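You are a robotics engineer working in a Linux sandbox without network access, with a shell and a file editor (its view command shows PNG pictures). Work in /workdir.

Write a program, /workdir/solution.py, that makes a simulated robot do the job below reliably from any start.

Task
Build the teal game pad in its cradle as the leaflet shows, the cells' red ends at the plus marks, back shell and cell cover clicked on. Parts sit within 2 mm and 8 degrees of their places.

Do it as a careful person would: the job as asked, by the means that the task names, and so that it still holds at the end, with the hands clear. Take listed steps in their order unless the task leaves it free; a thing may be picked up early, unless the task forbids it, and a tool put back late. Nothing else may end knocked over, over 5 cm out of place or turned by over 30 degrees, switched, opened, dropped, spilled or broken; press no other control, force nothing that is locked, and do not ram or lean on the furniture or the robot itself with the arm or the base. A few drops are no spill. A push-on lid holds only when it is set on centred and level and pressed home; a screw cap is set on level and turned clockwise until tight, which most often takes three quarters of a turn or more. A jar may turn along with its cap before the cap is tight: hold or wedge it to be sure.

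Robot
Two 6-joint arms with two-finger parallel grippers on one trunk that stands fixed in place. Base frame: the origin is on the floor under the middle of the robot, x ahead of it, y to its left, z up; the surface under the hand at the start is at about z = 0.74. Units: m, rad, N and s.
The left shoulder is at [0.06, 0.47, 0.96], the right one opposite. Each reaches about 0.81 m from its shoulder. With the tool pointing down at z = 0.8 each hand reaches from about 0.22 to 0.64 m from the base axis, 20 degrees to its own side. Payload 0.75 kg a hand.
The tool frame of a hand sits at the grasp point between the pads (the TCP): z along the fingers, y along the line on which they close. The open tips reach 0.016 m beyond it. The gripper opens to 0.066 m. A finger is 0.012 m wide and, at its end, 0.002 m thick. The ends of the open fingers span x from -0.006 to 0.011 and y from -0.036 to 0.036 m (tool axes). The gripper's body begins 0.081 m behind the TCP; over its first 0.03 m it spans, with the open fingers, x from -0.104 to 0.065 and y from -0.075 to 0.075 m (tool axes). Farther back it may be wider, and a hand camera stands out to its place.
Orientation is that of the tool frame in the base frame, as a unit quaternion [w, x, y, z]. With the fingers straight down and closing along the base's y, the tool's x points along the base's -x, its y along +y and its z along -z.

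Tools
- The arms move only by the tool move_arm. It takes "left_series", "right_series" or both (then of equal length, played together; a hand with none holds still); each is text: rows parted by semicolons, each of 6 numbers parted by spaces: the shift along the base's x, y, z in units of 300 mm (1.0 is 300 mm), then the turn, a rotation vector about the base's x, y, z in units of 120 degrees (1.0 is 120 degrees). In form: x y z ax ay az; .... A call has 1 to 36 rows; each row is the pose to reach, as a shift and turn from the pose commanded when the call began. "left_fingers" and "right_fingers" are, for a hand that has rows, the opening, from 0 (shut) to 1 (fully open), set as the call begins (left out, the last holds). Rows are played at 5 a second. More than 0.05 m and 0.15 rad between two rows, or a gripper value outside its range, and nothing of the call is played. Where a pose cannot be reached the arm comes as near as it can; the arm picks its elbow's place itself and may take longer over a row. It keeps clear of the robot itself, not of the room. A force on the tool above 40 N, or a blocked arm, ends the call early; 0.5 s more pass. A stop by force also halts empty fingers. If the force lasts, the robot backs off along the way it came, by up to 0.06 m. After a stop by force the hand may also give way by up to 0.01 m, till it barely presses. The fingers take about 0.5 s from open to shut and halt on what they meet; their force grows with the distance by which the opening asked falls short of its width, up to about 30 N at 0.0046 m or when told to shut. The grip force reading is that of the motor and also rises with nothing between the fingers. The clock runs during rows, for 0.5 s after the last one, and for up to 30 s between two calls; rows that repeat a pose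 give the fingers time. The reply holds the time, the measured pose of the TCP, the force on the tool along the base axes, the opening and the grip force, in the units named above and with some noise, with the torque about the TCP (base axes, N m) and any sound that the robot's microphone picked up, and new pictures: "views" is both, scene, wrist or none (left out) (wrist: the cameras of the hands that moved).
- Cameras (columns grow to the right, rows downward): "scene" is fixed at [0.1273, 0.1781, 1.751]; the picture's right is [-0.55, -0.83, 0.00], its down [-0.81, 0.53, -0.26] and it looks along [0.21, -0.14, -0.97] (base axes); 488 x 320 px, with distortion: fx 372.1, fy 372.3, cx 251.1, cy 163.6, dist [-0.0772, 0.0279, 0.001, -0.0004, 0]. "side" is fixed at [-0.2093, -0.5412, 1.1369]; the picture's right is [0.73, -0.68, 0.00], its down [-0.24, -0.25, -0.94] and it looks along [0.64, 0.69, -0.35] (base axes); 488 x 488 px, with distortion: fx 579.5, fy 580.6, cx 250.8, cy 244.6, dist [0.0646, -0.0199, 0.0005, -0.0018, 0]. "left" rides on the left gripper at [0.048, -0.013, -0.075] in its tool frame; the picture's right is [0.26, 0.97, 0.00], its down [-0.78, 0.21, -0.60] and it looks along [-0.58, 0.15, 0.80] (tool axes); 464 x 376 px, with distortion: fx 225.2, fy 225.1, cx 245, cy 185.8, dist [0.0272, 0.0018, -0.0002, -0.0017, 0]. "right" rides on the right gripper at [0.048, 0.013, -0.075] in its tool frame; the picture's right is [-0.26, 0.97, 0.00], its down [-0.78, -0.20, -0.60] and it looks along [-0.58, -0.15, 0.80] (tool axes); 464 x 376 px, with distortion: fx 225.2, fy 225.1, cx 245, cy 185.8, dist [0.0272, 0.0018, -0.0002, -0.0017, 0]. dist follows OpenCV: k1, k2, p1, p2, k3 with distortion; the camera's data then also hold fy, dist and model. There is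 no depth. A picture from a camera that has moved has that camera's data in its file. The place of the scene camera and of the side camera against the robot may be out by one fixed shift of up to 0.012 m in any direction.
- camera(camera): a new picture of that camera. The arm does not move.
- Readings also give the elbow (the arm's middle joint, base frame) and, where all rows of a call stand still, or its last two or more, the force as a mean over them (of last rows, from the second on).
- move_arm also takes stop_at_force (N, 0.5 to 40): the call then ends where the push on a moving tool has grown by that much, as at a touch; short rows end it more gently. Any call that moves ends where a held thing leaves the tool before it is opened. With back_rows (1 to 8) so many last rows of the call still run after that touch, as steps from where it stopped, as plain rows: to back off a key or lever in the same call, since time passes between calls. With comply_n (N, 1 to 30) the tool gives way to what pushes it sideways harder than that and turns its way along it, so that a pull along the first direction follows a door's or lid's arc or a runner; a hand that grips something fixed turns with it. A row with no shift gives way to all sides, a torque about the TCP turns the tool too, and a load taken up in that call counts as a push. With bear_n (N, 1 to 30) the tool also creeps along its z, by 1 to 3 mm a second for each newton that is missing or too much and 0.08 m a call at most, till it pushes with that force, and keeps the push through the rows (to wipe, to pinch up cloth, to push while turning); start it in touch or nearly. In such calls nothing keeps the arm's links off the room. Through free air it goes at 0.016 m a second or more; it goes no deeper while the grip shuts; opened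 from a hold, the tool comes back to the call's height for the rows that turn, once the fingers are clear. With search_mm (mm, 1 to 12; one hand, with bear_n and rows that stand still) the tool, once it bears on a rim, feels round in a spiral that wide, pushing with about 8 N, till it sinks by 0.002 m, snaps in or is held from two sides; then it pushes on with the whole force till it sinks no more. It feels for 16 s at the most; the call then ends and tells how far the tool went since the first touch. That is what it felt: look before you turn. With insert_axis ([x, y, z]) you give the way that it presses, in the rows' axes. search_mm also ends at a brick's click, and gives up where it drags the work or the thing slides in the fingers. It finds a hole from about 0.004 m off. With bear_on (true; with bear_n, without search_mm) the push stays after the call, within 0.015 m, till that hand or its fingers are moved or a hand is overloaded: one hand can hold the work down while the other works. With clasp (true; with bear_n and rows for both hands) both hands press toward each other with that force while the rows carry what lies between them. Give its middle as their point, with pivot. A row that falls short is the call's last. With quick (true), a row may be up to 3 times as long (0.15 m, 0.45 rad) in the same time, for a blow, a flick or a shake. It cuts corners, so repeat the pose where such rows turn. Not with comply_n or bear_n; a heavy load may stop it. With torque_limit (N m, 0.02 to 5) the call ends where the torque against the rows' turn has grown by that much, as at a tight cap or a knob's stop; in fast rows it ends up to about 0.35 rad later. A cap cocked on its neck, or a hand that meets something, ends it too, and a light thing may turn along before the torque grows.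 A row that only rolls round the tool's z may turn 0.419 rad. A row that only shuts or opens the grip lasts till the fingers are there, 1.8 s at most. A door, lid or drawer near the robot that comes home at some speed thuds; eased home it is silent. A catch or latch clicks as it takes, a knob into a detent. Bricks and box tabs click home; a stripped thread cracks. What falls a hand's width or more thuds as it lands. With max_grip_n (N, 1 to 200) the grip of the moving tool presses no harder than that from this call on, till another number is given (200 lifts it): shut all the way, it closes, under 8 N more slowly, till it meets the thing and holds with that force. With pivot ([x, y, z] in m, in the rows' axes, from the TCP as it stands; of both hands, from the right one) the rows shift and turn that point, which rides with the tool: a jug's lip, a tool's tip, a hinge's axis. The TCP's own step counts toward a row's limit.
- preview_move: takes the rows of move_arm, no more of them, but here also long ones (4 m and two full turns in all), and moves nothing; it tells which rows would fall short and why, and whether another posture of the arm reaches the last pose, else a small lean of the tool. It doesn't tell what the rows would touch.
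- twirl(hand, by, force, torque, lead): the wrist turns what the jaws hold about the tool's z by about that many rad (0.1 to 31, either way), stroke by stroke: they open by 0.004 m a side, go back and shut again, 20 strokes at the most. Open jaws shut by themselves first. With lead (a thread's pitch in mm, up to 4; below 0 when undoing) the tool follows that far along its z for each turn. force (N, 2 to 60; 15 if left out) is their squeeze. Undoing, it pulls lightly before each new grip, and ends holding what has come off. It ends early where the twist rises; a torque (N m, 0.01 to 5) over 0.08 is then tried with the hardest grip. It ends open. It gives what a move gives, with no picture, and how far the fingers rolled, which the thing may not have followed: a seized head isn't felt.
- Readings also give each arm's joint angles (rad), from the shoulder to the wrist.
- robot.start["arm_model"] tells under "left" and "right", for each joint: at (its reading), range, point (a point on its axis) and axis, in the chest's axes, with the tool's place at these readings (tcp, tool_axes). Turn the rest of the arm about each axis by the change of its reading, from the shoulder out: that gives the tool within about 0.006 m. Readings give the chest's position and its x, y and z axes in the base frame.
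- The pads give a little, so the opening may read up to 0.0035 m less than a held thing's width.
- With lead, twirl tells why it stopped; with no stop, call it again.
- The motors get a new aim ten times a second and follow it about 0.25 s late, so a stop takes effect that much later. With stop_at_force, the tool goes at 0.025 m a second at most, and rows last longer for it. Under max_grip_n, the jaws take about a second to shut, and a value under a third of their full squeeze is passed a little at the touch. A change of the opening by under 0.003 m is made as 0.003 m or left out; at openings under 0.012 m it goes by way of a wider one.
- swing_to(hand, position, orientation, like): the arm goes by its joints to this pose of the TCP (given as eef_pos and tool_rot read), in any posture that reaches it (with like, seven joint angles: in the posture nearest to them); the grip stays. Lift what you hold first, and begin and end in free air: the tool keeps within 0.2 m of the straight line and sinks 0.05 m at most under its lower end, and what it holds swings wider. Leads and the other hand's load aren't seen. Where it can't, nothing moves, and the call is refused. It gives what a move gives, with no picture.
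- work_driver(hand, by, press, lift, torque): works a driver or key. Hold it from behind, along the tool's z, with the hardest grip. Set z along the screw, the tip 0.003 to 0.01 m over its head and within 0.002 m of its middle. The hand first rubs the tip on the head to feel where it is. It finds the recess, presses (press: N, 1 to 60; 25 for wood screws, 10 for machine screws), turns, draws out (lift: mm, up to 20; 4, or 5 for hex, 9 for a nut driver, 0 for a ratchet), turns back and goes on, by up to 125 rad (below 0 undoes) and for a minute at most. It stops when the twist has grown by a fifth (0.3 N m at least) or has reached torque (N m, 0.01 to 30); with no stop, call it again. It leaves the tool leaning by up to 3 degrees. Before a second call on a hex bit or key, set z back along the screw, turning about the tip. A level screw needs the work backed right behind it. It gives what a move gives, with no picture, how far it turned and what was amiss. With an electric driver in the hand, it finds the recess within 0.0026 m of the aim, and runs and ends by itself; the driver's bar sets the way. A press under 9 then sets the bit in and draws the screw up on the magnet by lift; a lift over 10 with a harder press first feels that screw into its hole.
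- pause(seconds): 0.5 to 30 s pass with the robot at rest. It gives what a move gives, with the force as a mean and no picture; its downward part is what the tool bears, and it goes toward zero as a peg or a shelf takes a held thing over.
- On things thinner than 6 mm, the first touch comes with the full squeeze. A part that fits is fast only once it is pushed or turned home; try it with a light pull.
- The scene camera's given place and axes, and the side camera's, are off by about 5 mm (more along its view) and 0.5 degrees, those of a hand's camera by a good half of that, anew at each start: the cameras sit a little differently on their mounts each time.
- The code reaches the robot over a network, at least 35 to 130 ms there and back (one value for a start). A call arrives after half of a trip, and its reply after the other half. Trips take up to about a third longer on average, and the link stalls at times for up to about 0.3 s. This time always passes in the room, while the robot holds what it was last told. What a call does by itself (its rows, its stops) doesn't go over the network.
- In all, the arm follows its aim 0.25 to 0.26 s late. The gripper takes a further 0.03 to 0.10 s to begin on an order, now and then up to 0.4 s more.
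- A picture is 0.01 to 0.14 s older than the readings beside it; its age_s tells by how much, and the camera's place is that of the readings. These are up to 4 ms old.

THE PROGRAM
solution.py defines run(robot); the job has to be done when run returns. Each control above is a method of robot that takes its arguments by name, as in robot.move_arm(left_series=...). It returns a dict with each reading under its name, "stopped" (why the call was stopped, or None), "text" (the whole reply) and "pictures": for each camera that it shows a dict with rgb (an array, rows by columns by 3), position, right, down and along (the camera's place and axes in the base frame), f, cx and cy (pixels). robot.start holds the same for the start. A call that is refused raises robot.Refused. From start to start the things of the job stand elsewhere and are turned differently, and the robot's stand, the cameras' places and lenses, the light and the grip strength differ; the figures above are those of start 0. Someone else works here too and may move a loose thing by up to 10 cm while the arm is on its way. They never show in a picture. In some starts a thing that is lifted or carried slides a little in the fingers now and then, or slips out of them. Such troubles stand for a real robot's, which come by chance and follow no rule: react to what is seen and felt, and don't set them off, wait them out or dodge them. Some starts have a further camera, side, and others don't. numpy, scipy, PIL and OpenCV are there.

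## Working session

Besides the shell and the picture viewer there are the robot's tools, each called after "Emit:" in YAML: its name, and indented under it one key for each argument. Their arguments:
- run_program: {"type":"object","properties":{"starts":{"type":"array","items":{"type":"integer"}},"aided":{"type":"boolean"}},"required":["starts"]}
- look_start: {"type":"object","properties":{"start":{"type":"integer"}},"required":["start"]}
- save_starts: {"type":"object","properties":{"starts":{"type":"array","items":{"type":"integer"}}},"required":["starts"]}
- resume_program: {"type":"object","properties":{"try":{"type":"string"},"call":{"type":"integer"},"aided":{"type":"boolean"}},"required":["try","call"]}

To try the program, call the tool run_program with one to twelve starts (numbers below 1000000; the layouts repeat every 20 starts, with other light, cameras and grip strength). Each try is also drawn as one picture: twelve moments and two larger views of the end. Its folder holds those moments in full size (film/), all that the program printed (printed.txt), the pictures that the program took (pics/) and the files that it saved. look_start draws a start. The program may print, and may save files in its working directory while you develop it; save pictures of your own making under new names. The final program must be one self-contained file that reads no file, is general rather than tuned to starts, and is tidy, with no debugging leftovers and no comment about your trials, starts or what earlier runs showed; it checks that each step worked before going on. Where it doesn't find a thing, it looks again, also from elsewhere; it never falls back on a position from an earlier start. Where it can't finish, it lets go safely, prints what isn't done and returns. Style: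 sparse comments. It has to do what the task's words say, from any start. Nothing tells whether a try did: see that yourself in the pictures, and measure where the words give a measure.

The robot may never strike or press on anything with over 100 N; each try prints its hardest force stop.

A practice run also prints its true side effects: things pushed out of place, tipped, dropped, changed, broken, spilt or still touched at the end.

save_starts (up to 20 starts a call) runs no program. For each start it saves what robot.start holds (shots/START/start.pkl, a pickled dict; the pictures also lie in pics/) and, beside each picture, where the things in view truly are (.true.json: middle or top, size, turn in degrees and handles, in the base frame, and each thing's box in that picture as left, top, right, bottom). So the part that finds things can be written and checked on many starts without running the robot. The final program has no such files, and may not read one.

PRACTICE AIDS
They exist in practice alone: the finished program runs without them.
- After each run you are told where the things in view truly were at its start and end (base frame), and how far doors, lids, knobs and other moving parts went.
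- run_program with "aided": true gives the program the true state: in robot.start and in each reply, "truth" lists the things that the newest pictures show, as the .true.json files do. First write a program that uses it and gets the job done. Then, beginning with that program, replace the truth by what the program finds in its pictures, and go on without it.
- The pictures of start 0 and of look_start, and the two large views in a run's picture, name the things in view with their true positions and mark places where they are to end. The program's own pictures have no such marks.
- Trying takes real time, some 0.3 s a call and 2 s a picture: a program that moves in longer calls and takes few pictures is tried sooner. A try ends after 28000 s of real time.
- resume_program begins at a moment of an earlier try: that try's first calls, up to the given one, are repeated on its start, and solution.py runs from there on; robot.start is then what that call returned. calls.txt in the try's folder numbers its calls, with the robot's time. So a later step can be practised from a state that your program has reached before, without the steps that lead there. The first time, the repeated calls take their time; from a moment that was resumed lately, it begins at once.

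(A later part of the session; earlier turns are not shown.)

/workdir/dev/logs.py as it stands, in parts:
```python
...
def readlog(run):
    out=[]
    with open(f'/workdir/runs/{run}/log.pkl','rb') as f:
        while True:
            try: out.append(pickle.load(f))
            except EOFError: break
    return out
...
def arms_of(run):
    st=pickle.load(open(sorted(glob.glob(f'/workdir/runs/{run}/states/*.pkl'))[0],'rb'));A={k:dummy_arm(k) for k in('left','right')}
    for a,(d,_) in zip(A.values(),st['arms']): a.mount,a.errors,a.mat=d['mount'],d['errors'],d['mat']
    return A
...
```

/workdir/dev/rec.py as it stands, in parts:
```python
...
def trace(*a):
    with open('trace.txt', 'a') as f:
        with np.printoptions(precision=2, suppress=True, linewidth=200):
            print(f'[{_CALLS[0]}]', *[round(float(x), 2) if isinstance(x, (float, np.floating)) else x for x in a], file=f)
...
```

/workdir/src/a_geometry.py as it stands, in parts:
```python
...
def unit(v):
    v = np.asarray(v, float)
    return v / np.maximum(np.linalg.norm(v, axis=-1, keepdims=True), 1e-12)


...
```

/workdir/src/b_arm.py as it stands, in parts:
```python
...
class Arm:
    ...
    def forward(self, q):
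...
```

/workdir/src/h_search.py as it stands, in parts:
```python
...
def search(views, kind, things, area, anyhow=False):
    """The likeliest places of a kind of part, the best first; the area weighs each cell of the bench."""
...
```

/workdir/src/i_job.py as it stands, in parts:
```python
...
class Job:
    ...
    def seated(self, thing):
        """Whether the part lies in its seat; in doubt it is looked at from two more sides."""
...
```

```bash
cd /workdir && cat src/f_calibration.py src/g_planning.py src/h_search.py
```

```text
# ---------------------------------------------------------------- calibration

def trust(sighting):
    """The sighting's information, less what the play of the arm and the bias of edges take away."""
    lever = np.eye(6)
    lever[:3, 3:] = np.cross(np.eye(3), sighting.pose[:3, 3] - sighting.camera[:3, 3]).T
    play = lever @ np.diag([0.5] * 3 + [0.0025] * 3) ** 2 @ lever.T + np.diag([0, 0, 0, 0.012, 0.012, 0.003]) ** 2
    return np.linalg.solve(np.eye(6) + sighting.information @ play, sighting.information)


def seen_pose(sighting):
    """Where the sighting puts the thing under the present calibration."""
    picture = sighting.picture
    return picture.arm.tool_at(picture.q) @ picture.arm.mount @ inverse(sighting.camera) @ sighting.pose


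def calibrate(arms, landmarks):
    """Finds the joints' zero errors from landmarks, each (expected pose, its information, sightings)."""
    poses = [expected for expected, _, _ in landmarks]
    size = 6 * (len(arms) + len(landmarks))
    stiffness = np.array([25, 12, 12, 45, 45, 45.0]) ** -2 * 1e6
    for turn in range(6):
        H, g = np.zeros((size, size)), np.zeros(size)
        for index, arm in enumerate(arms):
            own = np.arange(6) + 6 * index
            H[own, own], g[own] = stiffness, -stiffness * arm.errors
        for index, (expected, prior, sightings) in enumerate(landmarks):
            own = np.arange(6) + 6 * (len(arms) + index)
            H[np.ix_(own, own)] += prior
            g[own] += prior @ difference(expected, poses[index])
            for sighting in sightings:
                arm, q, seen = sighting.picture.arm, sighting.picture.q, seen_pose(sighting)
                riding = inverse(arm.tool_at(q)) @ seen
                by_joint = np.array([difference(T @ riding, seen) for T in arm.tool_at(q + 1e-5 * np.eye(6))]).T * 1e5
                J, miss, W = np.c_[-by_joint, np.eye(6)], difference(seen, poses[index]), trust(sighting)
                W = W / (1 + (turn > 1) * (miss @ W @ miss) / 20)
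                used = np.r_[np.arange(6) + 6 * arms.index(arm), own]
                H[np.ix_(used, used)] += J.T @ W @ J
                g[used] += J.T @ W @ miss
        step = np.linalg.solve(H, g).reshape(-1, 6)
        for arm, change in zip(arms, step):
            arm.errors = arm.errors + change
        poses = [nudged(T, change) for T, change in zip(poses, step[len(arms):])]
    return poses


# ---------------------------------------------------------------- planning

MAT = np.array([390.0, 640.0])
TRUNK = 176.0
CHANCE = np.random.default_rng(0)
PICK_STROKE, RELEASE_STROKE = 11.0, 3.5
HAND_CORNERS = np.vstack([BODY[ConvexHull(BODY).vertices], on_fingers(finger_section(TIP[2]), FULL_GAP)[:, 1::2].reshape(-1, 3)])
VIEW_TURNS = np.array([aimed((0, 0, 0), yaw, lean) @ turned(X, side) for yaw, lean, side in itertools.product(
    range(0, 360, 20), range(-30, 61, 6), range(-24, 25, 12))])


class Relief:
    """The heights of the known things round a spot, a cell to the millimetre."""
    HALF = 230
    MARGINS = ((0, 0.2, 12), (1, 0.5, 2.5), (2, 0.8, 1.2), (3, 1.1, 0.6), (5, 1.4, 0.3))

    def __init__(self, things, spot):
        self.origin = spot[:2] - self.HALF
        self.heights = np.full((2 * self.HALF,) * 2, TABLE, np.float32)
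        for thing in things:
            points = carry(thing.pose, thing.kind.shape.skin[0])
            np.maximum.at(self.heights, self.cells(points), points[:, 2].astype(np.float32))
        self.widened = {}

    def cells(self, points):
        at = np.clip(points[..., :2] - self.origin, 0, 2 * self.HALF - 1).astype(int)
        return at[..., 0], at[..., 1]

    def above(self, points, radius):
        """How far the points lie above the highest thing within the radius."""
        if radius not in self.widened:
            form = cv2.MORPH_ELLIPSE if radius < 8 else cv2.MORPH_RECT
            self.widened[radius] = cv2.dilate(self.heights, cv2.getStructuringElement(form, (2 * radius + 1,) * 2))
        return points[..., 2] - self.widened[radius][self.cells(points)]

    def crowding(self, tools, widths, stroke):
        """A cost for each tool pose that grows as the hand comes near things."""
        cost = np.zeros(len(tools))
        for width in np.unique(widths):
            same = widths == width
            hand = np.vstack([on_fingers(FINGER_SKIN, min(gap, FULL_GAP)).reshape(-1, 3) for gap in (width, width + stroke)])
            points = carry_all(tools[same], hand)
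            for radius, margin, price in self.MARGINS:
                cost[same] += price * np.clip(margin - self.above(points, radius).min(1), 0, 3 if radius == 0 else 1)
        room = self.above(carry_all(tools, BODY), 16).min(1)
        return cost + np.where(room < 6, np.inf, 6 * np.exp(-np.maximum(room, 0) / 10))


def strain(arm, tools):
    """A cost for each tool pose that grows toward the limits of the arm, the trunk and the leaflets behind the mat."""
    q = arm.joints_for(tools)
    spare = np.minimum(q - LOWEST, HIGHEST - q)
    cost = (np.array([2, 2, 4, 2, 3, 4]) * np.exp(-np.maximum(spare, 0) / (0.1, 0.04, 0.12, 0.2, 0.12, 0.12))).sum(-1)
    x, y, z = np.moveaxis(carry_all(tools, HAND_CORNERS), -1, 0)
    behind = x - (arm.mat[0] + MAT[0] / 2) - 0.5 * (z - TABLE) + 30 * (abs(y - arm.mat[1]) > MAT[1] / 2 + 90)
    cost += np.clip(behind.max(1) / 15 + 1, 0, 2.5) ** 2
    barred = (x < TRUNK) | (np.hypot(x - arm.shoulder[0], y - arm.shoulder[1]) < 165)
    barred |= (abs(y - arm.mat[1]) > MAT[1] / 2 + 40) & (z < TABLE + 45) & (HAND_CORNERS[:, 2] < 0)
    return np.where((spare < (0.05, 0.01, 0.03, 0.1, 0.05, 0.1)).any(-1) | barred.any(1), np.inf, cost)


def grasp_costs(arm, kind, poses, relief, stroke):
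    """The cost of each grasp of the part in each of the poses, and the tool's poses for them."""
    grasps, widths, _ = kind.grasps
    tools = poses[:, None] @ grasps
    cost = np.full(tools.shape[:2], np.inf)
    lean = np.degrees(np.arccos(np.clip(-tools[..., 2, 2], -1, 1)))
    k = np.nonzero((lean < 56) & (abs(tools[..., 2, 1]) < 0.6))
    if len(k[0]):
        sight = np.degrees(np.arccos(-tools[k][:, 2, :3] @ unit(TIP - arm.mount[:3, 3])))
        tilt = np.degrees(np.arcsin(tools[k][:, 2, 1]))
        cost[k] = (lean[k] / 28) ** 2 + (np.maximum(sight - 22, 0) / 26) ** 2 + (tilt / 15) ** 2
        cost[k] += np.maximum(strain(arm, tools[k]), strain(arm, lifted(tools[k], 65)))
    k = np.nonzero(cost < 25)
    if len(k[0]):
        cost[k] += relief.crowding(tools[k], widths[k[1]], stroke)
    return np.where(cost < 25, cost, np.inf), tools


def cheapest(cost, tools):
    best = cost.argmin(0), np.arange(cost.shape[1])
    return cost[best], tools[best]


@dataclass
class Transfer:
    """One grasp that takes a thing from where it lies to its seat or to a spot on the mat."""
    cost: float
    arm: Arm
    thing: Thing
    number: int
    pick: np.ndarray
    put: np.ndarray
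    seats: bool

    def __post_init__(self):
        self.grasp, self.width, _ = (column[self.number] for column in self.thing.kind.grasps)


def plan_transfer(arms, things, thing, goal, spots, detour, whim=0.0):
    """The best first leg toward the goal: straight there, or to a free spot from which the thing is taken anew."""
    kind, others = thing.kind, [other for other in things if other is not thing]
    here, own = Relief(others, thing.middle), kind.grasps[2] + whim * CHANCE.random(len(kind.grasps[2]))
    picks = [cheapest(*grasp_costs(arm, kind, thing.pose @ kind.symmetries, here, PICK_STROKE)) for arm in arms]
    options, puts = [], []
    if goal is not None:
        there = Relief(others, goal[:3, 3])
        puts = [cheapest(*grasp_costs(arm, kind, goal @ kind.symmetries, there, RELEASE_STROKE)) for arm in arms]
    for arm, (first, pick), (second, put) in zip(arms, picks, puts):
        total = own + first + 1.5 * second
        k = total.argmin()
        options.append(Transfer(total[k], arm, thing, k, pick[k], put[k], True))
    floor = min([(own + 1.5 * second).min() for second, _ in puts], default=0) + min((own + first).min() for first, _ in picks)
    if options and min(option.cost for option in options) <= floor + detour:
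        return min(options, key=lambda option: option.cost)
    for spot in spots():
        poses = np.array([turned(Z, yaw, (*spot, TABLE)) @ kind.rests[0] for yaw in range(0, 360, 15)])
        there = Relief(others, poses[0, :3, 3])
        stops = [grasp_costs(arm, kind, poses, there, PICK_STROKE) for arm in arms]
        onward = np.min([(own + cost + 1.5 * second).min(1) for (cost, _), (second, _) in zip(stops, puts)] or [np.zeros(24)], 0)
        for arm, (first, pick), (cost, tools) in zip(arms, picks, stops):
            total = detour + 0.5 * own + first + 0.6 * cost + onward[:, None]
            j, k = np.unravel_index(total.argmin(), total.shape)
            options.append(Transfer(total[j, k], arm, thing, k, pick[k], tools[j, k], False))
    return min(options, key=lambda option: option.cost)


def viewpoint(arm, target, distance, ray, yaw=None):
    """A pose from which the hand's camera sees the target, about along the ray: (cost, pose)."""
    tools = VIEW_TURNS.copy()
    rays = tools[:, :3, :3] @ unit([-0.4, -0.1 * arm.sign, 0.92])
    tools[:, :3, 3] = target - distance * rays - tools[:, :3, :3] @ arm.mount[:3, 3]
    low = np.maximum(SAFE_HEIGHT - carry_all(tools, HAND_CORNERS)[..., 2].min(1), 0)
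    tools[:, :3, 3] -= rays * (low / np.maximum(-rays[:, 2], 0.3))[:, None]
    cost = strain(arm, tools) + (angle(rays, ray) / 16) ** 2 + low / 60
    if yaw is None:
        cost += 0.3 * abs(arm.joints_for(tools) - arm.q).max(1)
    else:
        cost += (angle(tools[:, :3, 1], aimed(target, yaw)[:3, 1]) / 25) ** 2
    return cost.min(), tools[cost.argmin()]


# ---------------------------------------------------------------- search

# Ranges of hue, chroma and value; glare leaves the first two as they are.
COLOURS = {'orange': (17, 27, 75, 255, 150, 999), 'purple': (268, 278, 42, 120, 100, 200), 'pink': (-26, -16, 60, 135, 150, 999),
           'white': (20, 70, 3, 26, 195, 999), 'grey': (-20, 50, 0, 13, 140, 185), 'black': (0, 360, 0, 5, 0, 52),
           'brass': (38, 50, 65, 255, 95, 999), 'yellow': (45, 54, 70, 255, 110, 999), 'red': (-8, 10, 55, 255, 80, 999),
           'green': (118, 146, 22, 62, 55, 115), 'holder': (32, 46, 15, 30, 150, 200), 'pad': (25, 70, 3, 20, 165, 205),
           'teal': (172, 180, 32, 100, 75, 145), 'mat': (212, 228, 17, 31, 70, 105)}
MAT_COLOUR = np.array([67, 76, 92])
PITCH = 2.0
BENCH = np.stack(np.meshgrid(np.arange(150, 850, PITCH), np.arange(-580, 540, PITCH), indexing='ij'), -1)


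def likeness(colours, name):
    h0, h1, c0, c1, v0, v1 = COLOURS[name]
    hue, chroma, value = np.moveaxis(colours, -1, 0)
    off_hue = np.radians(abs((hue - (h0 + h1) / 2 + 180) % 360 - 180) - (h1 - h0) / 2)
    misses = (off_hue * chroma / (3 + 0.015 * chroma), np.maximum(c0 - chroma, chroma - c1) / (3 + 0.08 * chroma),
              np.maximum(v0 - value, value - v1) / (10 + 0.2 * value))
    return np.exp(-0.5 * sum(np.maximum(miss, 0) ** 2 for miss in misses))


def balance(views, mat):
    """Sets each view's gains so that the mat has its standard colour."""
    points = BENCH[::5, ::5][(abs(BENCH[::5, ::5] - mat) < MAT / 2 - 30).all(2)]
    points, logs = np.c_[points, np.full(len(points), TABLE)], {}
    for view in views:
        pixels = view.pixels(points)
        shown = view.clear(pixels) & (unit(points - view.pose[:3, 3]) @ view.pose[:3, 2] > 0.5)
        logs[view] = np.log(sample(view.smooth, pixels)[shown] + 1)
    for view in views:
        usual = np.median(np.vstack([own for other, own in logs.items() if other.arm is view.arm]), 0)
        alike = logs[view][np.ptp(logs[view] - usual, axis=1) < 0.25]
        view.gain = (MAT_COLOUR / np.exp(np.median(alike, 0) if len(alike) > 40 else usual)).astype(np.float32)


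def bench_cells(points):
    at = np.clip(np.round((points[..., :2] - BENCH[0, 0]) / PITCH), 0, np.array(BENCH.shape[:2]) - 1).astype(int)
    return at[..., 0], at[..., 1]


def mosaic(views, colour, height):
    """For each cell of the bench, how well the views agree that the colour lies there at this height."""
    size = BENCH.shape[1::-1]
    coarse = cv2.resize(BENCH, (size[0] // 5, size[1] // 5))
    coarse = np.dstack([coarse, np.full(coarse.shape[:2], height)])
    total, weights = np.zeros(BENCH.shape[:2]), np.full(BENCH.shape[:2], 1e-3)
    for view in views:
        way = view.pose[:3, 3] - coarse
        weight = unit(way)[..., 2] ** 6 * 200 ** 2 / (way ** 2).sum(-1) * (way @ view.pose[:3, 2] < -30)
        pixels = cv2.resize(view.pixels(coarse).astype(np.float32), size)
        weight = cv2.resize(weight, size)
        used = weight > 0.002
        used[used] = view.clear(pixels[used])
        total[used] += weight[used] * likeness(view.colours(pixels)[used], colour)
        weights[used] += weight[used]
    return (total / weights).astype(np.float32)


def peaks(response, count, apart):
    """The cells of the highest peaks."""
    top = (response == cv2.dilate(response, np.ones((2 * int(apart / PITCH) + 1,) * 2))) & (response > 0.08)
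    return np.argwhere(top)[np.argsort(-response[top])[:count]]


def plan_view(shape, T):
    """For each colour that the shape shows from above: its cells, its height and the cells round about."""
    points, colours = carry(T, shape.skin[0]), np.array([p.colour for p in shape.prisms])[shape.skin[2] - 1]
    half = int(np.linalg.norm(points[:, :2], axis=1).max() / PITCH) + 6
    top = np.full((2 * half + 1,) * 2, -1)
    order = np.argsort(points[:, 2])
    top[tuple(np.round(points[order, :2] / PITCH).astype(int).T + half)] = order
    near = cv2.dilate((top >= 0).astype(np.uint8), cv2.getStructuringElement(cv2.MORPH_ELLIPSE, (9, 9))) > 0
    return {name: (own, points[top[own], 2].mean(), near & ~own)
            for name in COLOURS if (own := (top >= 0) & (colours[top] == name)).sum() > 0.12 * (top >= 0).sum()}


def screens(things, thing):
    """The shapes and poses of the other things that may hide this one."""
    return [(other.kind.shape, other.pose) for other in things if other is not thing and other.kind is not CRADLE
            and np.linalg.norm(other.middle - thing.middle) < other.kind.shape.radius + thing.kind.shape.radius + 25]


def paint(picture, shape, T, others=()):
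    """How well the picture has the shape's colours where the shape would show."""
    points, normals, numbers = (a[:600] for a in shape.skin)
    eye = carry(inverse(T), picture.pose[:3, 3])
    weight = np.maximum((normals * unit(eye - points)).sum(1), 0) * (0.25 + np.maximum(normals @ T[2, :3], 0) ** 2)
    pixels = picture.pixels(carry(T, points))
    weight *= picture.clear(pixels) & ~shape.hides(points + 0.7 * normals, eye)
    for other, U in others:
        weight *= ~other.hides(carry(inverse(U) @ T, points), carry(inverse(U), picture.pose[:3, 3]))
    colours, names = picture.colours(pixels), np.array([p.colour for p in shape.prisms])[numbers - 1]
    heights = points @ T[2, :3]
    unshaded = colours * np.where((heights < heights.max() - 0.5)[:, None], (1, 2, 2), 1)
    shares = [(np.sqrt(weight[own].sum()), np.average(np.maximum(likeness(colours[own], name), likeness(unshaded[own], name)), 0, weight[own]))
              for name in COLOURS if weight[own := names == name].sum() > 2]
    return np.average([share for _, share in shares], weights=[size for size, _ in shares]) if shares else 0.0


def ranked(views, middle, radius, others):
    """The views that show the spot, the best first."""
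    points = middle + 0.7 * radius * about(Z, np.arange(8) * np.pi / 4)[..., 0]

    def worth(view):
        eye = view.pose[:3, 3]
        shown = view.clear(view.pixels(points)) & ((points - eye) @ view.pose[:3, 2] > 30)
        for other, U in others:
            shown &= ~other.hides(carry(inverse(U), points), carry(inverse(U), eye))
        return shown.mean() ** 2 * (eye - middle)[2] ** 0.5 / np.linalg.norm(eye - middle) ** 1.5

    worths = np.array([worth(view) for view in views])
    return [views[k] for k in np.argsort(-worths) if worths[k] > 0.3 * worths.max()]


def looseness(kind, T, across, height, tilt, yaw):
    """A prior for a fit that keeps a round part from rolling about its own axis."""
    prior = doubt(across, height, tilt, yaw)
    prior[3:, 3:] += (kind.turns == ROUND or kind is CROSS) * 1e5 * np.outer(T[:3, 2], T[:3, 2])
    return prior


@dataclass
class Find:
    score: float
    thing: Thing
    sightings: list


def examine(views, kind, guess, others, height=1.5, tilt=0.7):
    """Fits a guess in several views and tells how well they bear out the pose that they agree on."""
    loose, T, information, sightings = looseness(kind, guess, 6, height, tilt, 10), guess, np.zeros((6, 6)), []
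    for view in views:
        start = sweep(view, kind.shape, T, 3, others)[1]
        seen = fit(view, kind.shape, start, loose, (3, 2, 1.5, 1), others, T)
        sightings.append(seen)
        weight = trust(seen) * seen.support ** 2
        information += weight
        T = nudged(T, np.linalg.solve(information + 0.1 * loose, weight @ difference(seen.pose, T)))
    tight, scores = looseness(kind, T, 0.5, 0.5, 0.3, 1.5), []
    for view in views:
        seen = fit(view, kind.shape, T, tight, (1.5, 1), others)
        scores.append(seen.support * np.sqrt(paint(view, kind.shape, seen.pose, others)))
    return Find(np.mean(sorted(scores)[len(scores) // 4:]) * min(1, 0.6 + 0.2 * len(scores)), Thing(kind, T), sightings)


def overlap(thing, other):
    points, normals, _ = (a[:600] for a in thing.kind.shape.skin)
    return (other.kind.shape.inside(carry(inverse(other.pose) @ thing.pose, points - 0.6 * normals)) > 0).mean() > 0.15


def likely_spots(views, kind, rests, area, count):
    """Where the bench has the colours of the part: for each spot the poses that could lie there."""
    shape, images, poses, responses = kind.shape, {}, [], []
    for rest in rests:
        for yaw in np.arange(0, 360 / (kind.turns if abs(rest[2, 2]) > 0.999 else 1), np.clip(300 / shape.radius, 6, 20)):
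            poses.append(turned(Z, yaw) @ rest)
            matches = [np.zeros(area.shape, np.float32)]
            for name, (own, height, beside) in plan_view(shape, poses[-1]).items():
                if name not in images:
                    images[name] = mosaic(views, name, kind.level + 0.9 * height)
                matches.append(cv2.filter2D(images[name], -1, own / own.sum() - beside / beside.sum()))
            responses.append(np.clip(255 * area * sum(matches) / max(len(matches) - 1, 1), 0, 255).astype(np.uint8))
    responses, spots = np.array(responses), []
    for row, column in peaks(responses.max(0) / 255, count, 0.8 * shape.radius):
        there = responses[:, max(row - 1, 0):row + 2, max(column - 1, 0):column + 2].max((1, 2))
        spots.append([shifted(poses[k], np.r_[BENCH[row, column], kind.level]) for k in np.flatnonzero(there > (0.8 if shape.radius > 20 else 0.55) * there.max())])
    return spots


def leanings(T):
    """Poses in which a flat thing at T may lean on something."""
    for axis, degrees in ((X, 0), (X, 11), (X, -11), (X, 24), (X, -24), (Y, 9), (Y, -9)):
        yield lifted(T @ turned(axis, degrees), (24 if axis is X else 60) * abs(np.sin(np.radians(degrees))))


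def settled(thing):
    """The pose nearest to the thing's in which it lies the usual way on its level."""
    kind = thing.kind
    T = turned(Z, heading(thing.pose @ inverse(kind.rests[0]))) @ lifted(kind.rests[0], kind.level)
    return shifted(T, (thing.middle - carry(T, kind.shape.middle)) * (1, 1, 0))


def footing(things, thing):
    """The thing, lifted onto whatever is known to lie under it."""
    points = carry(thing.pose, thing.kind.shape.skin[0])
    return Thing(thing.kind, lifted(thing.pose, max(0, -np.percentile(Relief(things, thing.middle).above(points, 0), 25) + 1)))


def promise(views, kind, guesses, things, anyhow):
    """A quick test of the guesses for one spot: (merit, the best guesses, the views and the things that screen it)."""
    shape, thing = kind.shape, Thing(kind, guesses[0])
    if anyhow:
        rise = footing(things, thing).middle[2] - thing.middle[2]
        guesses = [lifted(T, height) for T in guesses for height in {0, rise, TABLE - kind.level}]
        thing = Thing(kind, lifted(thing.pose, rise))
    if kind is BOARD:
        guesses = [U for T in guesses for U in leanings(T)]
    others = screens(things, thing)
    good = ranked(views, thing.middle, shape.radius, others)[:4]
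    if not good:
        return 0.0, [], good, others
    swept = sorted((sweep(good[0], shape, T, 4 + shape.radius / 8, others) for T in guesses), key=lambda item: -item[0])
    checks = [(view, *sweep(view, shape, swept[0][1], 4, others)) for view in good[:3]]
    merit = np.mean([edges * np.sqrt(paint(view, shape, T, others)) for view, edges, T in checks])
    return merit, [T for _, T in swept[:min(6, 1 + len(swept) // 5)]], good, others


def search(views, kind, things, area, anyhow=False):
    """The likeliest places of a kind of part, the best first; the area weighs each cell of the bench."""
    spots = likely_spots(views, kind, kind.rests if anyhow else kind.rests[:1], area, 4 if kind.shape.radius > 60 else
                         12 if kind.shape.radius > 20 else 40)
    found = []
    for _, guesses, good, others in sorted((promise(views, kind, spot, things, anyhow) for spot in spots), key=lambda item: -item[0])[:7]:
        for T in guesses:
            found.append(examine(good, kind, T, others, *((8, 8) if kind is BOARD else (4, 6) if anyhow else (1.5, 0.7))))
            if found[-1].score < 0.15:
                break
    for find in found:
        upright = angle(find.thing.pose[2, :3], kind.rests[0][2, :3]) < 35 or kind is CELL
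        find.score *= area[bench_cells(find.thing.middle)] * (1 if upright else 0.85)
    return assign(found, things, lambda kind: len(found))


def assign(finds, things, wanted):
    """The best of the finds that leave each other and the things room, as many of each kind as are wanted."""
    chosen = []
    for find in sorted(finds, key=lambda find: -find.score):
        kind, taken = find.thing.kind, [other.thing for other in chosen]
        if sum(other.kind is kind for other in taken) < wanted(kind) and not any(
                overlap(find.thing, other) for other in things + taken):
            chosen.append(find)
    return chosen


def search_area(mat, things):
    """How likely a loose part is in each cell: most on the mat, but for its stud, and less round about."""
    x, y = np.moveaxis(BENCH - mat, -1, 0)
    area = np.select([(x < -260) | (x > 300) | (y < -500) | (y > 400) | (BENCH[..., 0] < TRUNK),
                      (x > 210) | (y > 335) | (y < -430), y < -335, np.hypot(x - 180, y + 305) < 9], [0, 0.7, 0.9, 0.65], 1)
    for thing in things:
        if thing.kind is not BOARD:
            area[bench_cells(carry(thing.pose, thing.kind.shape.skin[0]))] = 0
    return area


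def find_mat(views):
    """The middle of the blue mat and a map of where it lies bare."""
    bare = mosaic(views, 'mat', TABLE)
    response = cv2.blur(bare, tuple(int(side / PITCH) | 1 for side in MAT[::-1]), borderType=cv2.BORDER_CONSTANT)
    return BENCH[np.unravel_index(response.argmax(), response.shape)], bare


def needed(kind):
    return sum(step.kind is kind for step in STEPS)


def find_parts(views, mat, things, groups):
    """Finds the parts group by group; the kinds of one group compete for the places."""
    finds = []
    for group in groups:
        known = things + [find.thing for find in finds]
        area = search_area(mat, known)
        rivals = [find for kind in group for find in search(views, kind, known, area) if find.score > 0.25]
        finds += assign(rivals, known, needed)
        for kind in group:  # dev
            trace('found', kind.name, *[f"{f.score:.2f}{'*' if any(f is g for g in finds) else ''}@{f.thing.middle.round().astype(int)}" for f in rivals if f.thing.kind is kind][:needed(kind) + 2])  # dev
    return finds
```

```bash
cd /workdir && cat dev/rec.py; cat tr.sh; cat dev/show.py; cat dev/logs.py; ls dev runs | head -150
```

```text
import os, pickle, time
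_T0 = time.time()
_CALLS = [0]
def trace(*a):
    with open('trace.txt', 'a') as f:
        with np.printoptions(precision=2, suppress=True, linewidth=200):
            print(f'[{_CALLS[0]}]', *[round(float(x), 2) if isinstance(x, (float, np.floating)) else x for x in a], file=f)
def dump(**k):
    with open('log.pkl', 'ab') as f: pickle.dump(dict(call=_CALLS[0], **k), f)
def record(arm, path, free):
    dump(what='follow', side=arm.side, path=np.array(path), free=free, q=arm.q, aim=arm.aim, drift=arm.drift.copy(), seen=arm.picture is not None, errors=arm.errors.copy(), force=arm.force)
def slim(r):
    r = {k: v for k, v in r.items() if k not in ('text',)}
    if r.get('pictures'): r['pictures'] = {n: {k: v for k, v in p.items() if k != 'rgb'} for n, p in r['pictures'].items()}
    return r
class Recorder:
    def __init__(self, robot):
        self.robot, self.start, self.Refused = robot, robot.start, robot.Refused
        dump(what='start', reply=slim(robot.start))
    def __getattr__(self, name):
        def call(**k):
            r = getattr(self.robot, name)(**k); _CALLS[0] += 1
            dump(what='call', name=name, args=k, reply=slim(r))
            extra = {k: v for k, v in r.items() if v and not k.startswith(('left_', 'right_', 'chest', 'clock', 'text', 'pictures', 'truth', 'stops so')) and 'joints allow' not in k}
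            if extra: trace(extra)
            return r
        return call
def shown(sighting, thing, why=''):
    dump(what='sight', side=sighting.picture.arm.side, kind=thing.kind.name, camera=sighting.camera, pose=sighting.pose, support=sighting.support, count=sighting.count, why=why, mount=sighting.picture.arm.mount, gap=sighting.picture.gap)

KINDS = {k.name: k for k in [*KEYS.values(), MENU, CROSS, MOTOR, SHOULDER, SQUARE, NARROW, BOARD, CELL, BACK, COVER, FRONT, CRADLE]}
_ARM = ('mount', 'errors', 'encoder_bias', 'drift', 'drift_doubt', 'opening', 'hold', 'aim', 'astray', 'mat', 'q')
def checkpoint(job):
    state = dict(clock=job.busy.reply['clock'], busy=job.arms.index(job.busy), mat=job.mat, bare=(job.bare * 255).astype(np.uint8), width=job.width, grasp=job.grasp,
                 things=[(t.kind.name, t.pose, STEPS.index(t.step) if t.step else None, t.local, t.sure) for t in job.things],
                 last={k.name: v for k, v in job.last_seen.items()},
                 arms=[({k: getattr(a, k) for k in _ARM}, job.things.index(a.load) if a.load else None) for a in job.arms])
    os.makedirs('states', exist_ok=True)
    with open(f'states/{_CALLS[0]}.pkl', 'wb') as f: pickle.dump(state, f)
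def load_state(job, state):
    job.things = [Thing(KINDS[n], T, None if s is None else STEPS[s], *L) for n, T, s, *L in state['things']]
    job.front, job.mat, job.bare, job.width = job.things[0], state['mat'], state['bare'].astype(np.float32) / 255, state['width']
    job.grasp = state.get('grasp')
    job.busy, job.last_seen = job.arms[state['busy']], {KINDS[k]: v for k, v in state['last'].items()}
    for a, (d, load) in zip(job.arms, state['arms']):
        a.__dict__.update(d); a.load = None if load is None else job.things[load]
def restore(job):
    if job.robot.start['clock'] < 1: return False
    import glob
    s = os.getcwd().split('_start')[-1].split('_')[0]
    for f in sorted(glob.glob(f'../*_start{s}*/states/*.pkl'), reverse=True):
        state = pickle.load(open(f, 'rb'))
        if abs(state['clock'] - job.robot.start['clock']) < 0.02:
            load_state(job, state); _CALLS[0] = int(os.path.basename(f)[:-4]); trace('restored', f); return True
    raise SystemExit('no state')
def skip_steps():
    n = int(os.getcwd().split('_start')[-1].split('_')[0])
    todo = {1: STEPS[4:], 2: STEPS[14:], 3: STEPS[7:11] + STEPS[14:], 4: STEPS[9:11] + STEPS[14:]}.get(n // 100, STEPS)
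    Job.open_steps = lambda self: [step for step in todo if not any(thing.step is step for thing in self.things)]
#!/bin/bash
# tr.sh RUN [from] [to] [pattern]
awk -v a=${2:-0} -v b=${3:-99999} '{n=substr($1,2)+0; if(n>=a&&n<=b)print}' /workdir/runs/$1/trace.txt | grep -E "${4:-STEP|LAND|WIGGLE|PUSH|turn|CHECK|SETBACK|seek|gap|PRESS|push|heard|stopped}" | sed -E 's/ +/ /g; s/\[ /[/g; s/ \]/]/g' | cut -c1-${W:-150}
exec(open('/workdir/dev/logs.py').read())
K={k.name:k for k in [*KEYS.values(),MENU,CROSS,MOTOR,SHOULDER,SQUARE,NARROW,BOARD,CELL,BACK,COVER,FRONT]}
def show(run,cs,s=3,half=(70,60),cols=4,full=False,plain=False,only=None,gam=.7,on=False):
    L=readlog(run);ims=[]
    for c in cs:
        S=[l for l in L if l['what']=='sight' and l['call']==c]
        call=[l for l in L if l['what']=='call' and l['call']==c][0]
        if not call['reply'].get('pictures'): continue
        side=S[0]['side'] if S else next(iter(call['reply']['pictures']))
        mount=([l['mount'] for l in L if l['what']=='sight' and l['side']==side]+[dummy_arm(side).mount])[0]
        p=logpic(run,c,side,L,mount,S[0]['camera'] if S else None)
        if only: S=[l for l in S if only in l['kind']]
        items=[(K[l['kind']].shape,inverse(p.pose)@l['pose']) for l in S]
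        tip=p.project(carry(inverse(mount),TIP))-(0,15)
        if on and S: tip=p.pixels(carry(S[0]['pose'],K[S[0]['kind']].shape.middle))
        f=np.vstack([np.linspace(a,b,8) for a,b in zip(finger_section(16.5),np.roll(finger_section(16.5),2,0))])
        items.append(p.project(carry(inverse(mount),on_fingers(f,p.gap).reshape(-1,3))))
        box=None if full else np.r_[tip-half,tip+half]
        ims.append(label(draw(p,[] if plain else items,s,box,gam),f'{c} '+' '.join(f"{l['kind'][:4]}:{l['support']:.2f}" for l in S)))
    tile(ims,cols)
if __name__=='__main__':
    a=sys.argv;o=eval('dict('+(a[3] if len(a)>3 else '')+')');show(a[1],eval(a[2]),**o)
exec(open('/workdir/dev/eng.py').read())
def readlog(run):
    out=[]
    with open(f'/workdir/runs/{run}/log.pkl','rb') as f:
        while True:
            try: out.append(pickle.load(f))
            except EOFError: break
    return out
def dummy_arm(side):
    a=Arm.__new__(Arm);a.side=side;a.sign=-1 if side=='left' else 1;a.shoulder=np.array([60.0, -470.0 * a.sign, 960.0]);a.errors=np.zeros(6)
    along = unit([-0.577, -0.1528 * a.sign, 0.8024]);right = unit(np.cross(along, Z))
    a.nominal_mount = pose((48.2, 12.7 * a.sign, -74.7), np.c_[right, np.cross(along, right), along]);a.mount=a.nominal_mount
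    return a
def logpic(run,call,side,L=None,mount=None,camera=None,gap=None):
    c=[l for l in L if l['what']=='call' and l['call']==call][0]
    s=dict(c['reply']['pictures'][side]);n=sum(1 for l in L if l['what']=='call' and l['call']<=call and side in (l['reply'].get('pictures') or {}))
    files=sorted(glob.glob(f'/workdir/runs/{run}/pics/*_{side}.png'),key=lambda f:int(f.split('/')[-1].split('_')[0]))
    if not files[0].split('/')[-1].startswith('000'): n-=1
    s['rgb']=cv2.imread(files[n])[:,:,::-1].copy()
    p=Picture(s);p.gap=1000*c['reply'][side+'_finger_gap']
    if camera is not None: p.pose=camera
    if mount is not None: mask_fingers(p,mount,p.gap)
    return p
def logpic(run,call,side,L=None,mount=None,camera=None,gap=None):
    c=[l for l in L if l['what']=='call' and l['call']==call][0]
    s=dict(c['reply']['pictures'][side]);n=sum(1 for l in L if l['what']=='call' and l['call']<=call and side in (l['reply'].get('pictures') or {}))
    files=sorted(glob.glob(f'/workdir/runs/{run}/pics/*_{side}.png'),key=lambda f:int(f.split('/')[-1].split('_')[0]))
    n-=0 if side in (L[0]['reply'].get('pictures') or {}) else 1
    s['rgb']=cv2.imread(files[n])[:,:,::-1].copy()
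    p=Picture(s);p.gap=1000*c['reply'][side+'_finger_gap']
    if camera is not None: p.pose=camera
    if mount is not None: mask_fingers(p,mount,p.gap)
    return p
def arms_of(run):
    st=pickle.load(open(sorted(glob.glob(f'/workdir/runs/{run}/states/*.pkl'))[0],'rb'));A={k:dummy_arm(k) for k in('left','right')}
    for a,(d,_) in zip(A.values(),st['arms']): a.mount,a.errors,a.mat=d['mount'],d['errors'],d['mat']
    return A
def posed(run,call,L,A):
    c=[l for l in L if l['what']=='call' and l['call']==call][0];side=next(iter(c['reply']['pictures']));a=A[side]
    p=logpic(run,call,side,L,a.mount);p.arm=a;p.q=a.backward(p.read@inverse(a.nominal_mount));p.pose=a.tool_at(p.q)@a.mount;p.call=call
    return p
dev:
cal9.py
col.py
colplot.py
crops.py
data.py
det.py
e1.py
e2.py
e3.py
e4.py
e5.py
eng.py
fingerfit.py
kin.py
lib0.py
logs.py
mkref.py
models.py
ortho.py
plot.py
rank.py
rec.py
sets.py
shellfit.py
show.py
sp.py
sv.py
t1.py
t10.py
t11.py
t12.py
t13.py
t14.py
t15.py
t16.py
t17.py
t18.py
t19.py
t2.py
t20.py
t21.py
t22.py
t23.py
t24.py
t25.py
t26.py
t27.py
t28.py
t29.py
t3.py
t30.py
t31.py
t32.py
t33.py
t34.py
t35.py
t36.py
t37.py
t38.py
t39.py
t4.py
t40.py
t41.py
t42.py
t43.py
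t44.py
t45.py
t46.py
t47.py
t48.py
t49.py
t5.py
t50.py
t51.py
t52.py
t53.py
t6.py
t7.py
t8.py
t9.py
v8.py
x1.py
x2.py
x3.py
x4.py
x5.py
x6.py

runs:
002_start7
003_start0
004_start0
005_start0
006_start0
007_start10
007_start11
007_start6
007_start8
008_start0
008_start11
008_start6
008_start9
009_start20
009_start21
009_start22
009_start23
009_start24
009_start25
009_start26
009_start28
009_start29
009_start31
010_start20
010_start26
010_start28
010_start29
011_start0
011_start1
011_start2
011_start3
012_start6
013_start46
014_start112
014_start118
014_start201
014_start212
014_start218
014_start41
015_start212
016_start212
017_start212
018_start212
019_start212
020_start104
020_start105
020_start307
020_start409
020_start42
020_start43
021_start302
021_start304
021_start313
021_start43
021_start44
021_start45
```

```bash
cd /workdir
cat > dev/sum.py <<'EOF'
import sys,re,glob
for d in sorted(glob.glob(f'/workdir/runs/{sys.argv[1]}*')):
    out=[];cur=None
    for l in open(d+'/trace.txt'):
        m=re.match(r'\[(\d+)\] +(\S+)(.*)',l)
        if not m: continue
        c,w,r=int(m[1]),m[2],m[3]
        if w=='STEP':
            n=re.match(r' (.*?) (left|right) (\S+) (seat|relay)',r); out.append(f"\n  {c} {n[1][:8]}/{n[2][0]}{'>' if n[4]=='relay' else ''}{float(n[3]):.0f}:")
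        elif w in('LAND','WIGGLE','PUSH'):
            v=re.search(r'\[(.*?)\]',r)[1].split(); out.append(f"{w[0]}{float(v[2]):.1f}")
        elif w=='miss': out.append('m')
        elif w=='CHECK': out.append('C'+(re.search(r' (-?\d+\.\d+)',r)[1]))
        elif w=='PRESS': out.append('PRESS')
        elif w=='seek': out.append('SEEK')
        elif w=='SETBACK': out.append('!!'+r.strip()[-28:]+'!!')
        elif 'snap' in l: out.append('snap')
    s=' '.join(out)
    if len(sys.argv)<=2: s=s.replace('\n ',' |')
    print(d.split('/')[-1],s)
EOF
python dev/sum.py 021
```

```text
021_start302  | 49 motor/l1: m L5.4 L5.0 P-1.2 C0.71  | 77 motor/r1: L6.6 W6.4 W6.4 L5.5 W5.7 W4.6 C0.91  | 101 shoulder/l5: L9.6 W6.9 L6.3 W3.8 L2.3 W-0.0 C0.71  | 121 shoulder/r12: L8.3 L8.3 W8.0 W8.2 L7.5 L3.8 L-0.3 C0.74  | 147 board/l1: m L2.6 L-0.7 C0.77  | 168 cell/l2: L8.1 C0.87 PRESS snap  | 192 cell/l13: L6.8 L5.8 C0.78 C0.72 PRESS snap  | 216 back she/l>9:  | 228 back she/l1: L1.9 C0.77 PRESS snap  | 256 cover/l1: L2.3 C0.87 PRESS snap
021_start304  | 49 motor/l1: m m L5.2 P-0.8 C0.7  | 78 motor/r0: L4.9 P-1.8 C0.76  | 99 shoulder/r>11:  | 111 shoulder/l7: m L8.3 L1.4 L-0.6 C0.68 C0.79  | 133 shoulder/r6: L6.4 L2.8 L1.1 C0.66  | 151 board/l>9:  | 165 board/r3: L6.1 W3.7 L-0.3 C0.74  | 183 cell/r3: m m L4.6 L4.0 C0.71 PRESS snap  | 214 cell/l13: m L7.0 C0.58 PRESS snap  | 242 back she/r>10: m  | 258 back she/r2: L1.6 C0.74 C0.83 C0.75 PRESS snap  | 286 cover/l4: L2.3 C0.85 PRESS snap
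021_start313  | 52 motor/l1: m L3.8 P-1.9 C0.77  | 78 motor/r2: m L9.2 W6.6 L4.5 P-2.7 C0.91  | 107 shoulder/r>11: m m  | 127 shoulder/l7: m m m L10.7 W10.1 W-1.1 C0.23 C0.34 SEEK  | 175 shoulder/l>46: SEEK SEEK SEEK  | 202 shoulder/l>52: SEEK SEEK SEEK  | 229 shoulder/linf: SEEK  | 233 shoulder/linf: !!oulder key cannot be reached!! SEEK  | 236 shoulder/linf: !!oulder key cannot be reached!! SEEK SEEK SEEK  | 265 shoulder/l>70:
021_start43  | 46 pink key/r6: L2.2 L2.0 W0.4 C0.66  | 62 orange k/r8: m L3.8 L1.1 C0.66  | 82 purple k/r4: m L1.2 L0.8 C0.58  | 102 white ke/r5: L3.0 L-0.1 C0.77  | 117 menu key/r4: L3.8 L1.8 W-1.1 C0.75  | 133 menu key/r3: L2.2 L-0.6 C0.6  | 153 cross ke/r3: L5.3 L1.3 L-0.1 C0.61  | 169 motor/r3: m L4.7 P-0.8 C0.88  | 193 motor/r0: !!he motor slid in the fingers!!  | 207 motor/r0: m L5.7 W3.2 P-0.7 C0.81  | 232 shoulder/r12: L10.8 W6.9 L2.1 L2.0 W1.9 W1.8 C0.6  | 251 shoulder/r5: L9.0 L5.7 L1.1 C0.59  | 267 square p/l7: m L2.0 L0.4 C0.97  | 288 square p/l>7: m  | 303 square p/r3: m L0.6 C0.9  | 323 narrow p/l5: L5.8 W9.4 W9.2 L0.4 C0.97  | 346 board/l14: m m m m !!the grip on the board failed!! SEEK  | 370 board/l14: m m m L4.6 L1.0 C0.57  | 397 cell/r2: L6.0 L5.4 C0.78 PRESS snap  | 420 cell/r13: m L5.0 L3.9 C0.69 PRESS snap  | 448 back she/r8: L2.0 C0.85 PRESS snap  | 475 cover/l8: L1.6 C0.86 PRESS snap
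021_start44  | 48 pink key/l4: L4.5 L-0.7 C0.83  | 65 orange k/r>8:  | 77 orange k/l4: m L3.2 L0.3 C0.82  | 98 purple k/r6: m m L3.8 L4.5 W5.7 W2.9 L2.2 W-0.4 C0.73  | 126 white ke/r>9: !!hite key is not where it was!! SEEK  | 131 white ke/r9: m m m L3.2 L1.4 W1.3 W2.7 L4.8 L2.8 W2.6 W2.2 C0.65  | 170 menu key/l5: !! grip on the menu key failed!!  | 180 menu key/r8: L2.6 L-0.2 C0.92 SEEK SEEK  | 206 menu key/r3: L2.3 L-1.5 C0.91  | 225 cross ke/r2: L6.1 L1.3 L0.4 C0.76  | 241 motor/l1: L3.0 P-1.8 C0.74  | 262 motor/r0: m m L4.8 P-3.1 C0.71  | 291 shoulder/r>10: m  | 308 shoulder/l7: m m m L9.6 W8.1 L7.9 W4.7 L3.6 W0.9 C0.35  | 340 shoulder/r6: L8.8 L7.8 W3.7 L4.1 W3.1 W2.5 L12.1 W10.8 L6.8 L4.4 W5.8 W3.5 L2.7 W3.3 !!lder key slid in the fingers!!  | 377 shoulder/r7: L8.7 L8.2 W8.4 W8.2 L8.2 L7.0 W1.8 L-0.2 C0.7  | 402 square p/l5: L4.3 W4.2 W3.1 L2.0 L0.3 C0.96  | 425 square p/l>8:  | 437 square p/r4: L-0.0 C0.89  | 453 narrow p/l3: m m m m L3.7 W2.4 L1.3 W0.3 C0.97  | 484 board/l>9:  | 497 board/r3: m L5.8 W5.2 W3.6 L3.5 W5.0 W3.9 L1.1 C0.73 C0.78 C0.46  | 529 cell/r3: m m m L5.0 L5.7 C0.79 C0.8 C0.51 PRESS snap  | 568 cell/l13: m m L6.8 L2.9 L1.0 C0.38 PRESS snap  | 601 back she/l>10: m m m  | 625 back she/r2: L2.2 C0.81 C0.79 C0.7 PRESS PRESS PRESS !!ack shell does not sit right!! SEEK  | 690 back she/linf: !!back shell cannot be reached!! SEEK SEEK SEEK !!no back shell is to be seen!! SEEK !!no back shell is to be seen!!
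021_start45  | 49 pink key/l6: m m m m L6.4 W5.5 W0.2 C0.73  | 79 orange k/r>7:  | 91 orange k/l4: m L2.2 L0.5 C0.73  | 112 purple k/r6: m L6.2 W6.0 W5.0 L6.0 W6.0 W5.9 L1.9 L2.3 W-0.0 C0.59  | 147 white ke/r>8: m  | 164 white ke/l2: m L3.8 L0.1 C0.73  | 184 menu key/r7: L2.1 L-0.6 C0.82  | 200 menu key/r3: m L2.4 L-0.0 C0.76  | 223 cross ke/r1: L5.6 L2.7 L0.1 C0.71  | 239 motor/l2: m L4.7 P-1.6 C0.79  | 264 motor/r0: m L5.5 L4.9 P-1.5 C0.77  | 293 shoulder/r>10:  | 304 shoulder/l6: m L11.5 W11.8 W11.4 L8.4 L3.6 L2.6 W2.9 W2.6 L10.6 W6.6 L3.2 L1.6 W1.7 W1.6 C0.62 C0.66 C0.75 !!ulder key does not sit right!!  | 346 shoulder/r>10:  | 358 shoulder/l6: m m L18.8 W19.1 W17.9 L14.3 W15.2 W14.9 L15.0 W16.6 W15.6 L14.9 W14.9 W14.5 !! shoulder key does not go in!!  | 408 shoulder/l6: L13.0 W13.0 W12.4 L18.4 W20.3 W19.5 !!lder key slid in the fingers!!  | 435 shoulder/l7: L15.6 W16.2 W15.7 L15.5 W16.0 W15.5 L15.7 W16.0 W15.7 !!lder key slid in the fingers!!
```

```bash
cd /workdir && cat > dev/t54.py <<'EOF'
exec(open('/workdir/dev/logs.py').read())
# error (actual - target) at end of each follow, in outward/across/z, grouped by the length of the move and free flag
rows=[]
for run in ['021_start43','021_start44','021_start45','021_start304','021_start302']:
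    L=readlog(run);A=arms_of(run);prev={}
    for l in L:
        if l['what']!='follow': continue
        a=A[l['side']];T=a.forward(l['q']);G=a.forward(l['path'][-1]);P=prev.get(l['side']);prev[l['side']]=T
        if P is None: continue
        out=unit((T[:3,3]-a.shoulder)*(1,1,0));B=np.c_[out,np.cross(Z,out),Z]
        rows.append(np.r_[(G-P)[:3,3]@B,(T-G)[:3,3]@B,l['free'],len(l['path']),np.linalg.norm((T[:3,3]-a.shoulder)[:2])])
R=np.array(rows);np.set_printoptions(precision=2,suppress=True,linewidth=200)
for name,k in [('free down 3-8',(R[:,6]==1)&(R[:,2]<-2.5)&(R[:,2]>-8)&(abs(R[:,:2]).max(1)<5)),('free down 8-30',(R[:,6]==1)&(R[:,2]<-8)&(R[:,2]>-30)&(abs(R[:,:2]).max(1)<12)),
    ('nonfree down>6',(R[:,6]==0)&(R[:,2]<-6)),('nonfree down 2-6',(R[:,6]==0)&(R[:,2]>-6)&(R[:,2]<-2)),('up',(R[:,2]>8)&(abs(R[:,:2]).max(1)<5)),('travel',abs(R[:,:2]).max(1)>30)]:
    print(name,k.sum(),'mean',R[k,3:6].mean(0),'sd',R[k,3:6].std(0),'med',np.median(R[k,3:6],0),'mad',1.48*np.median(abs(R[k,3:6]-np.median(R[k,3:6],0)),0))
EOF
python dev/t54.py; for r in 43 44 45; do grep -h " miss \[" runs/021_start$r/trace.txt | grep -v gap | sed -E 's/ +/ /g' | cut -c1-45 | paste -sd' ' ; done | cut -c1-1500
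```

```text
free down 3-8 335 mean [ 0.2  -0.06  0.03] sd [1.14 0.65 1.59] med [ 0.18 -0.06  0.05] mad [1.07 0.55 1.25]
free down 8-30 212 mean [0.33 0.03 0.12] sd [1.32 0.77 1.61] med [0.22 0.07 0.06] mad [1.05 0.74 1.47]
nonfree down>6 150 mean [0.35 0.03 0.98] sd [1.35 0.85 2.18] med [ 0.25 -0.01  0.4 ] mad [1.23 0.75 1.19]
nonfree down 2-6 273 mean [ 0.57 -0.03  1.91] sd [1.02 0.67 2.01] med [ 0.58 -0.06  1.9 ] mad [1.03 0.61 2.47]
up 264 mean [0.16 0.02 0.29] sd [1.16 0.71 1.77] med [0.07 0.04 0.13] mad [1.15 0.66 1.54]
travel 472 mean [-0.21  0.03 -0.1 ] sd [1.52 1.14 1.94] med [-0.17  0.01 -0.1 ] mad [1.39 1.05 1.73]
[67] miss [-0.81 1.85 2.12 -0. -0. -0. ] [87] miss [-0.57 -1.94 1.41 0.01 0. 0. ] [173] miss [ 0.28 -0.9 1.17 0. 0.01 0. ] [211] miss [-1.82 0.49 -1.62 -0. -0.01 -0. ] [272] miss [-1.4 -0.2 0.03 -0. -0. 0. ] [292] miss [ 0.44 0.53 0.95 -0. 0. 0. ] [308] miss [-0.01 2.2 1.33 -0.01 -0. -0. ] [351] miss [ 0.5 -1.38 1.36 0. -0. -0. ] [355] miss [ 0.42 0.73 -1.79 -0. 0. -0. ] [359] miss [ 0.65 2.24 -2.36 0.02 -0.01 -0.01 [363] miss [ 0.29 4. -2.79 0.04 -0.01 -0.02] [374] miss [ 0.73 -2.16 1.09 0.01 -0. 0. ] [378] miss [-0.47 -2.04 0.63 0. -0. 0.01] [382] miss [ 0.83 -2.64 0.89 0. 0. -0.01] [425] miss [-1.13 0.58 2.53 -0.01 -0. 0. ]
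[82] miss [-0.45 0.97 0.96 -0.01 -0.01 -0. ] [103] miss [ 1.74 2.52 -2.02 -0.01 0.01 -0.01 [107] miss [ 1.38 0.22 -1.82 -0. 0. 0. ] [136] miss [ 1.58 0.72 -1.53 -0.01 0. 0. ] [140] miss [-3.11 -0.95 0.9 0. -0.01 -0. ] [144] miss [-2.23 -1.48 2.33 0.01 -0. 0. ] [267] miss [ 1.15 -0.72 1.72 0. 0.01 0. ] [271] miss [-3.29 1.72 -1.48 -0.01 -0.01 -0.  [296] miss [-0.76 -0.28 -1.2 -0. -0. -0. ] [313] miss [ 0.18 -0.63 -1.02 -0. 0. 0. ] [317] miss [-0.15 -1.14 -1.34 -0. -0. 0. ] [321] miss [-0.59 -1.02 -2.08 0.01 -0. -0. ] [458] miss [-2.64 -0.65 2.26 0. -0.01 0. ] [462] miss [-2.36 -1.04 2.33 0. -0.01 -0. ] [466] miss [-1.07 -1.22 1.69 0. -0. -0. ] [470] miss [-0.45 -0.32 1.67 0.01 -0. -0. ] [502] miss [ 0.98 0.53 -1.37 -0. -0.01 0.01] [533] miss [-1.54 -0.61 0.68 0.01 -0.01 0. ] [537] miss [-0.43 -0.92 2.52 -0. -0. -0. ] [541] miss [ 0.2 0.71 1.42 -0. -0. 0. ] [573] miss [ 0.64 0.21 1.81 -0. 0. -0. ] [577] miss [-2.92 1.56 2.37 -0.01 -0.01 0. ] [606] miss [-1.58 -0.31 1.03 0. -0. 0.01] [610] miss [-1.99 -1.2 2.33 0. -0. 0. ] [614] miss [-3.87 -1.46 1.82 0. -0. 0.01]
[54] miss [-1.87 -0.31 -0.39 0. -0. 0. ] [58] miss [ 1.02 1.02 -1.67 -0. 0. 0. ] [62] miss [ 1.01 0.81 -1.54 0. -0. -0. ] [66] miss [-1.88 -1.44 1.59 0. -0.01 0. ] [96] miss [ 0.54 -1.09 -1.35 0.01 0. 0. ] [117] miss [-0.1 2.5 -2.31 -0.01 -0. -0.01] [152] miss [-1.82 0.47 0.48 -0. -0.01 0. ] [169] miss [-2.08 -3.02 2.39 0.01 -0.01 0. ] [204] miss [ 0.75 -2.02 -0.94 0. 0. 0.01] [244] miss [-2.71 -0.39 2.31 0. -0.01 0. ] [269] miss [-0.74 -1.04 0.95 0. -0.01 -0. ] [309] miss [-0.29 2.36 1.85 -0.01 -0. 0.01] [363] miss [ 0.05 3.4 0.77 -0.01 0. -0. ] [367] miss [-1.94 2.78 1.69 -0. -0. -0. ]
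```

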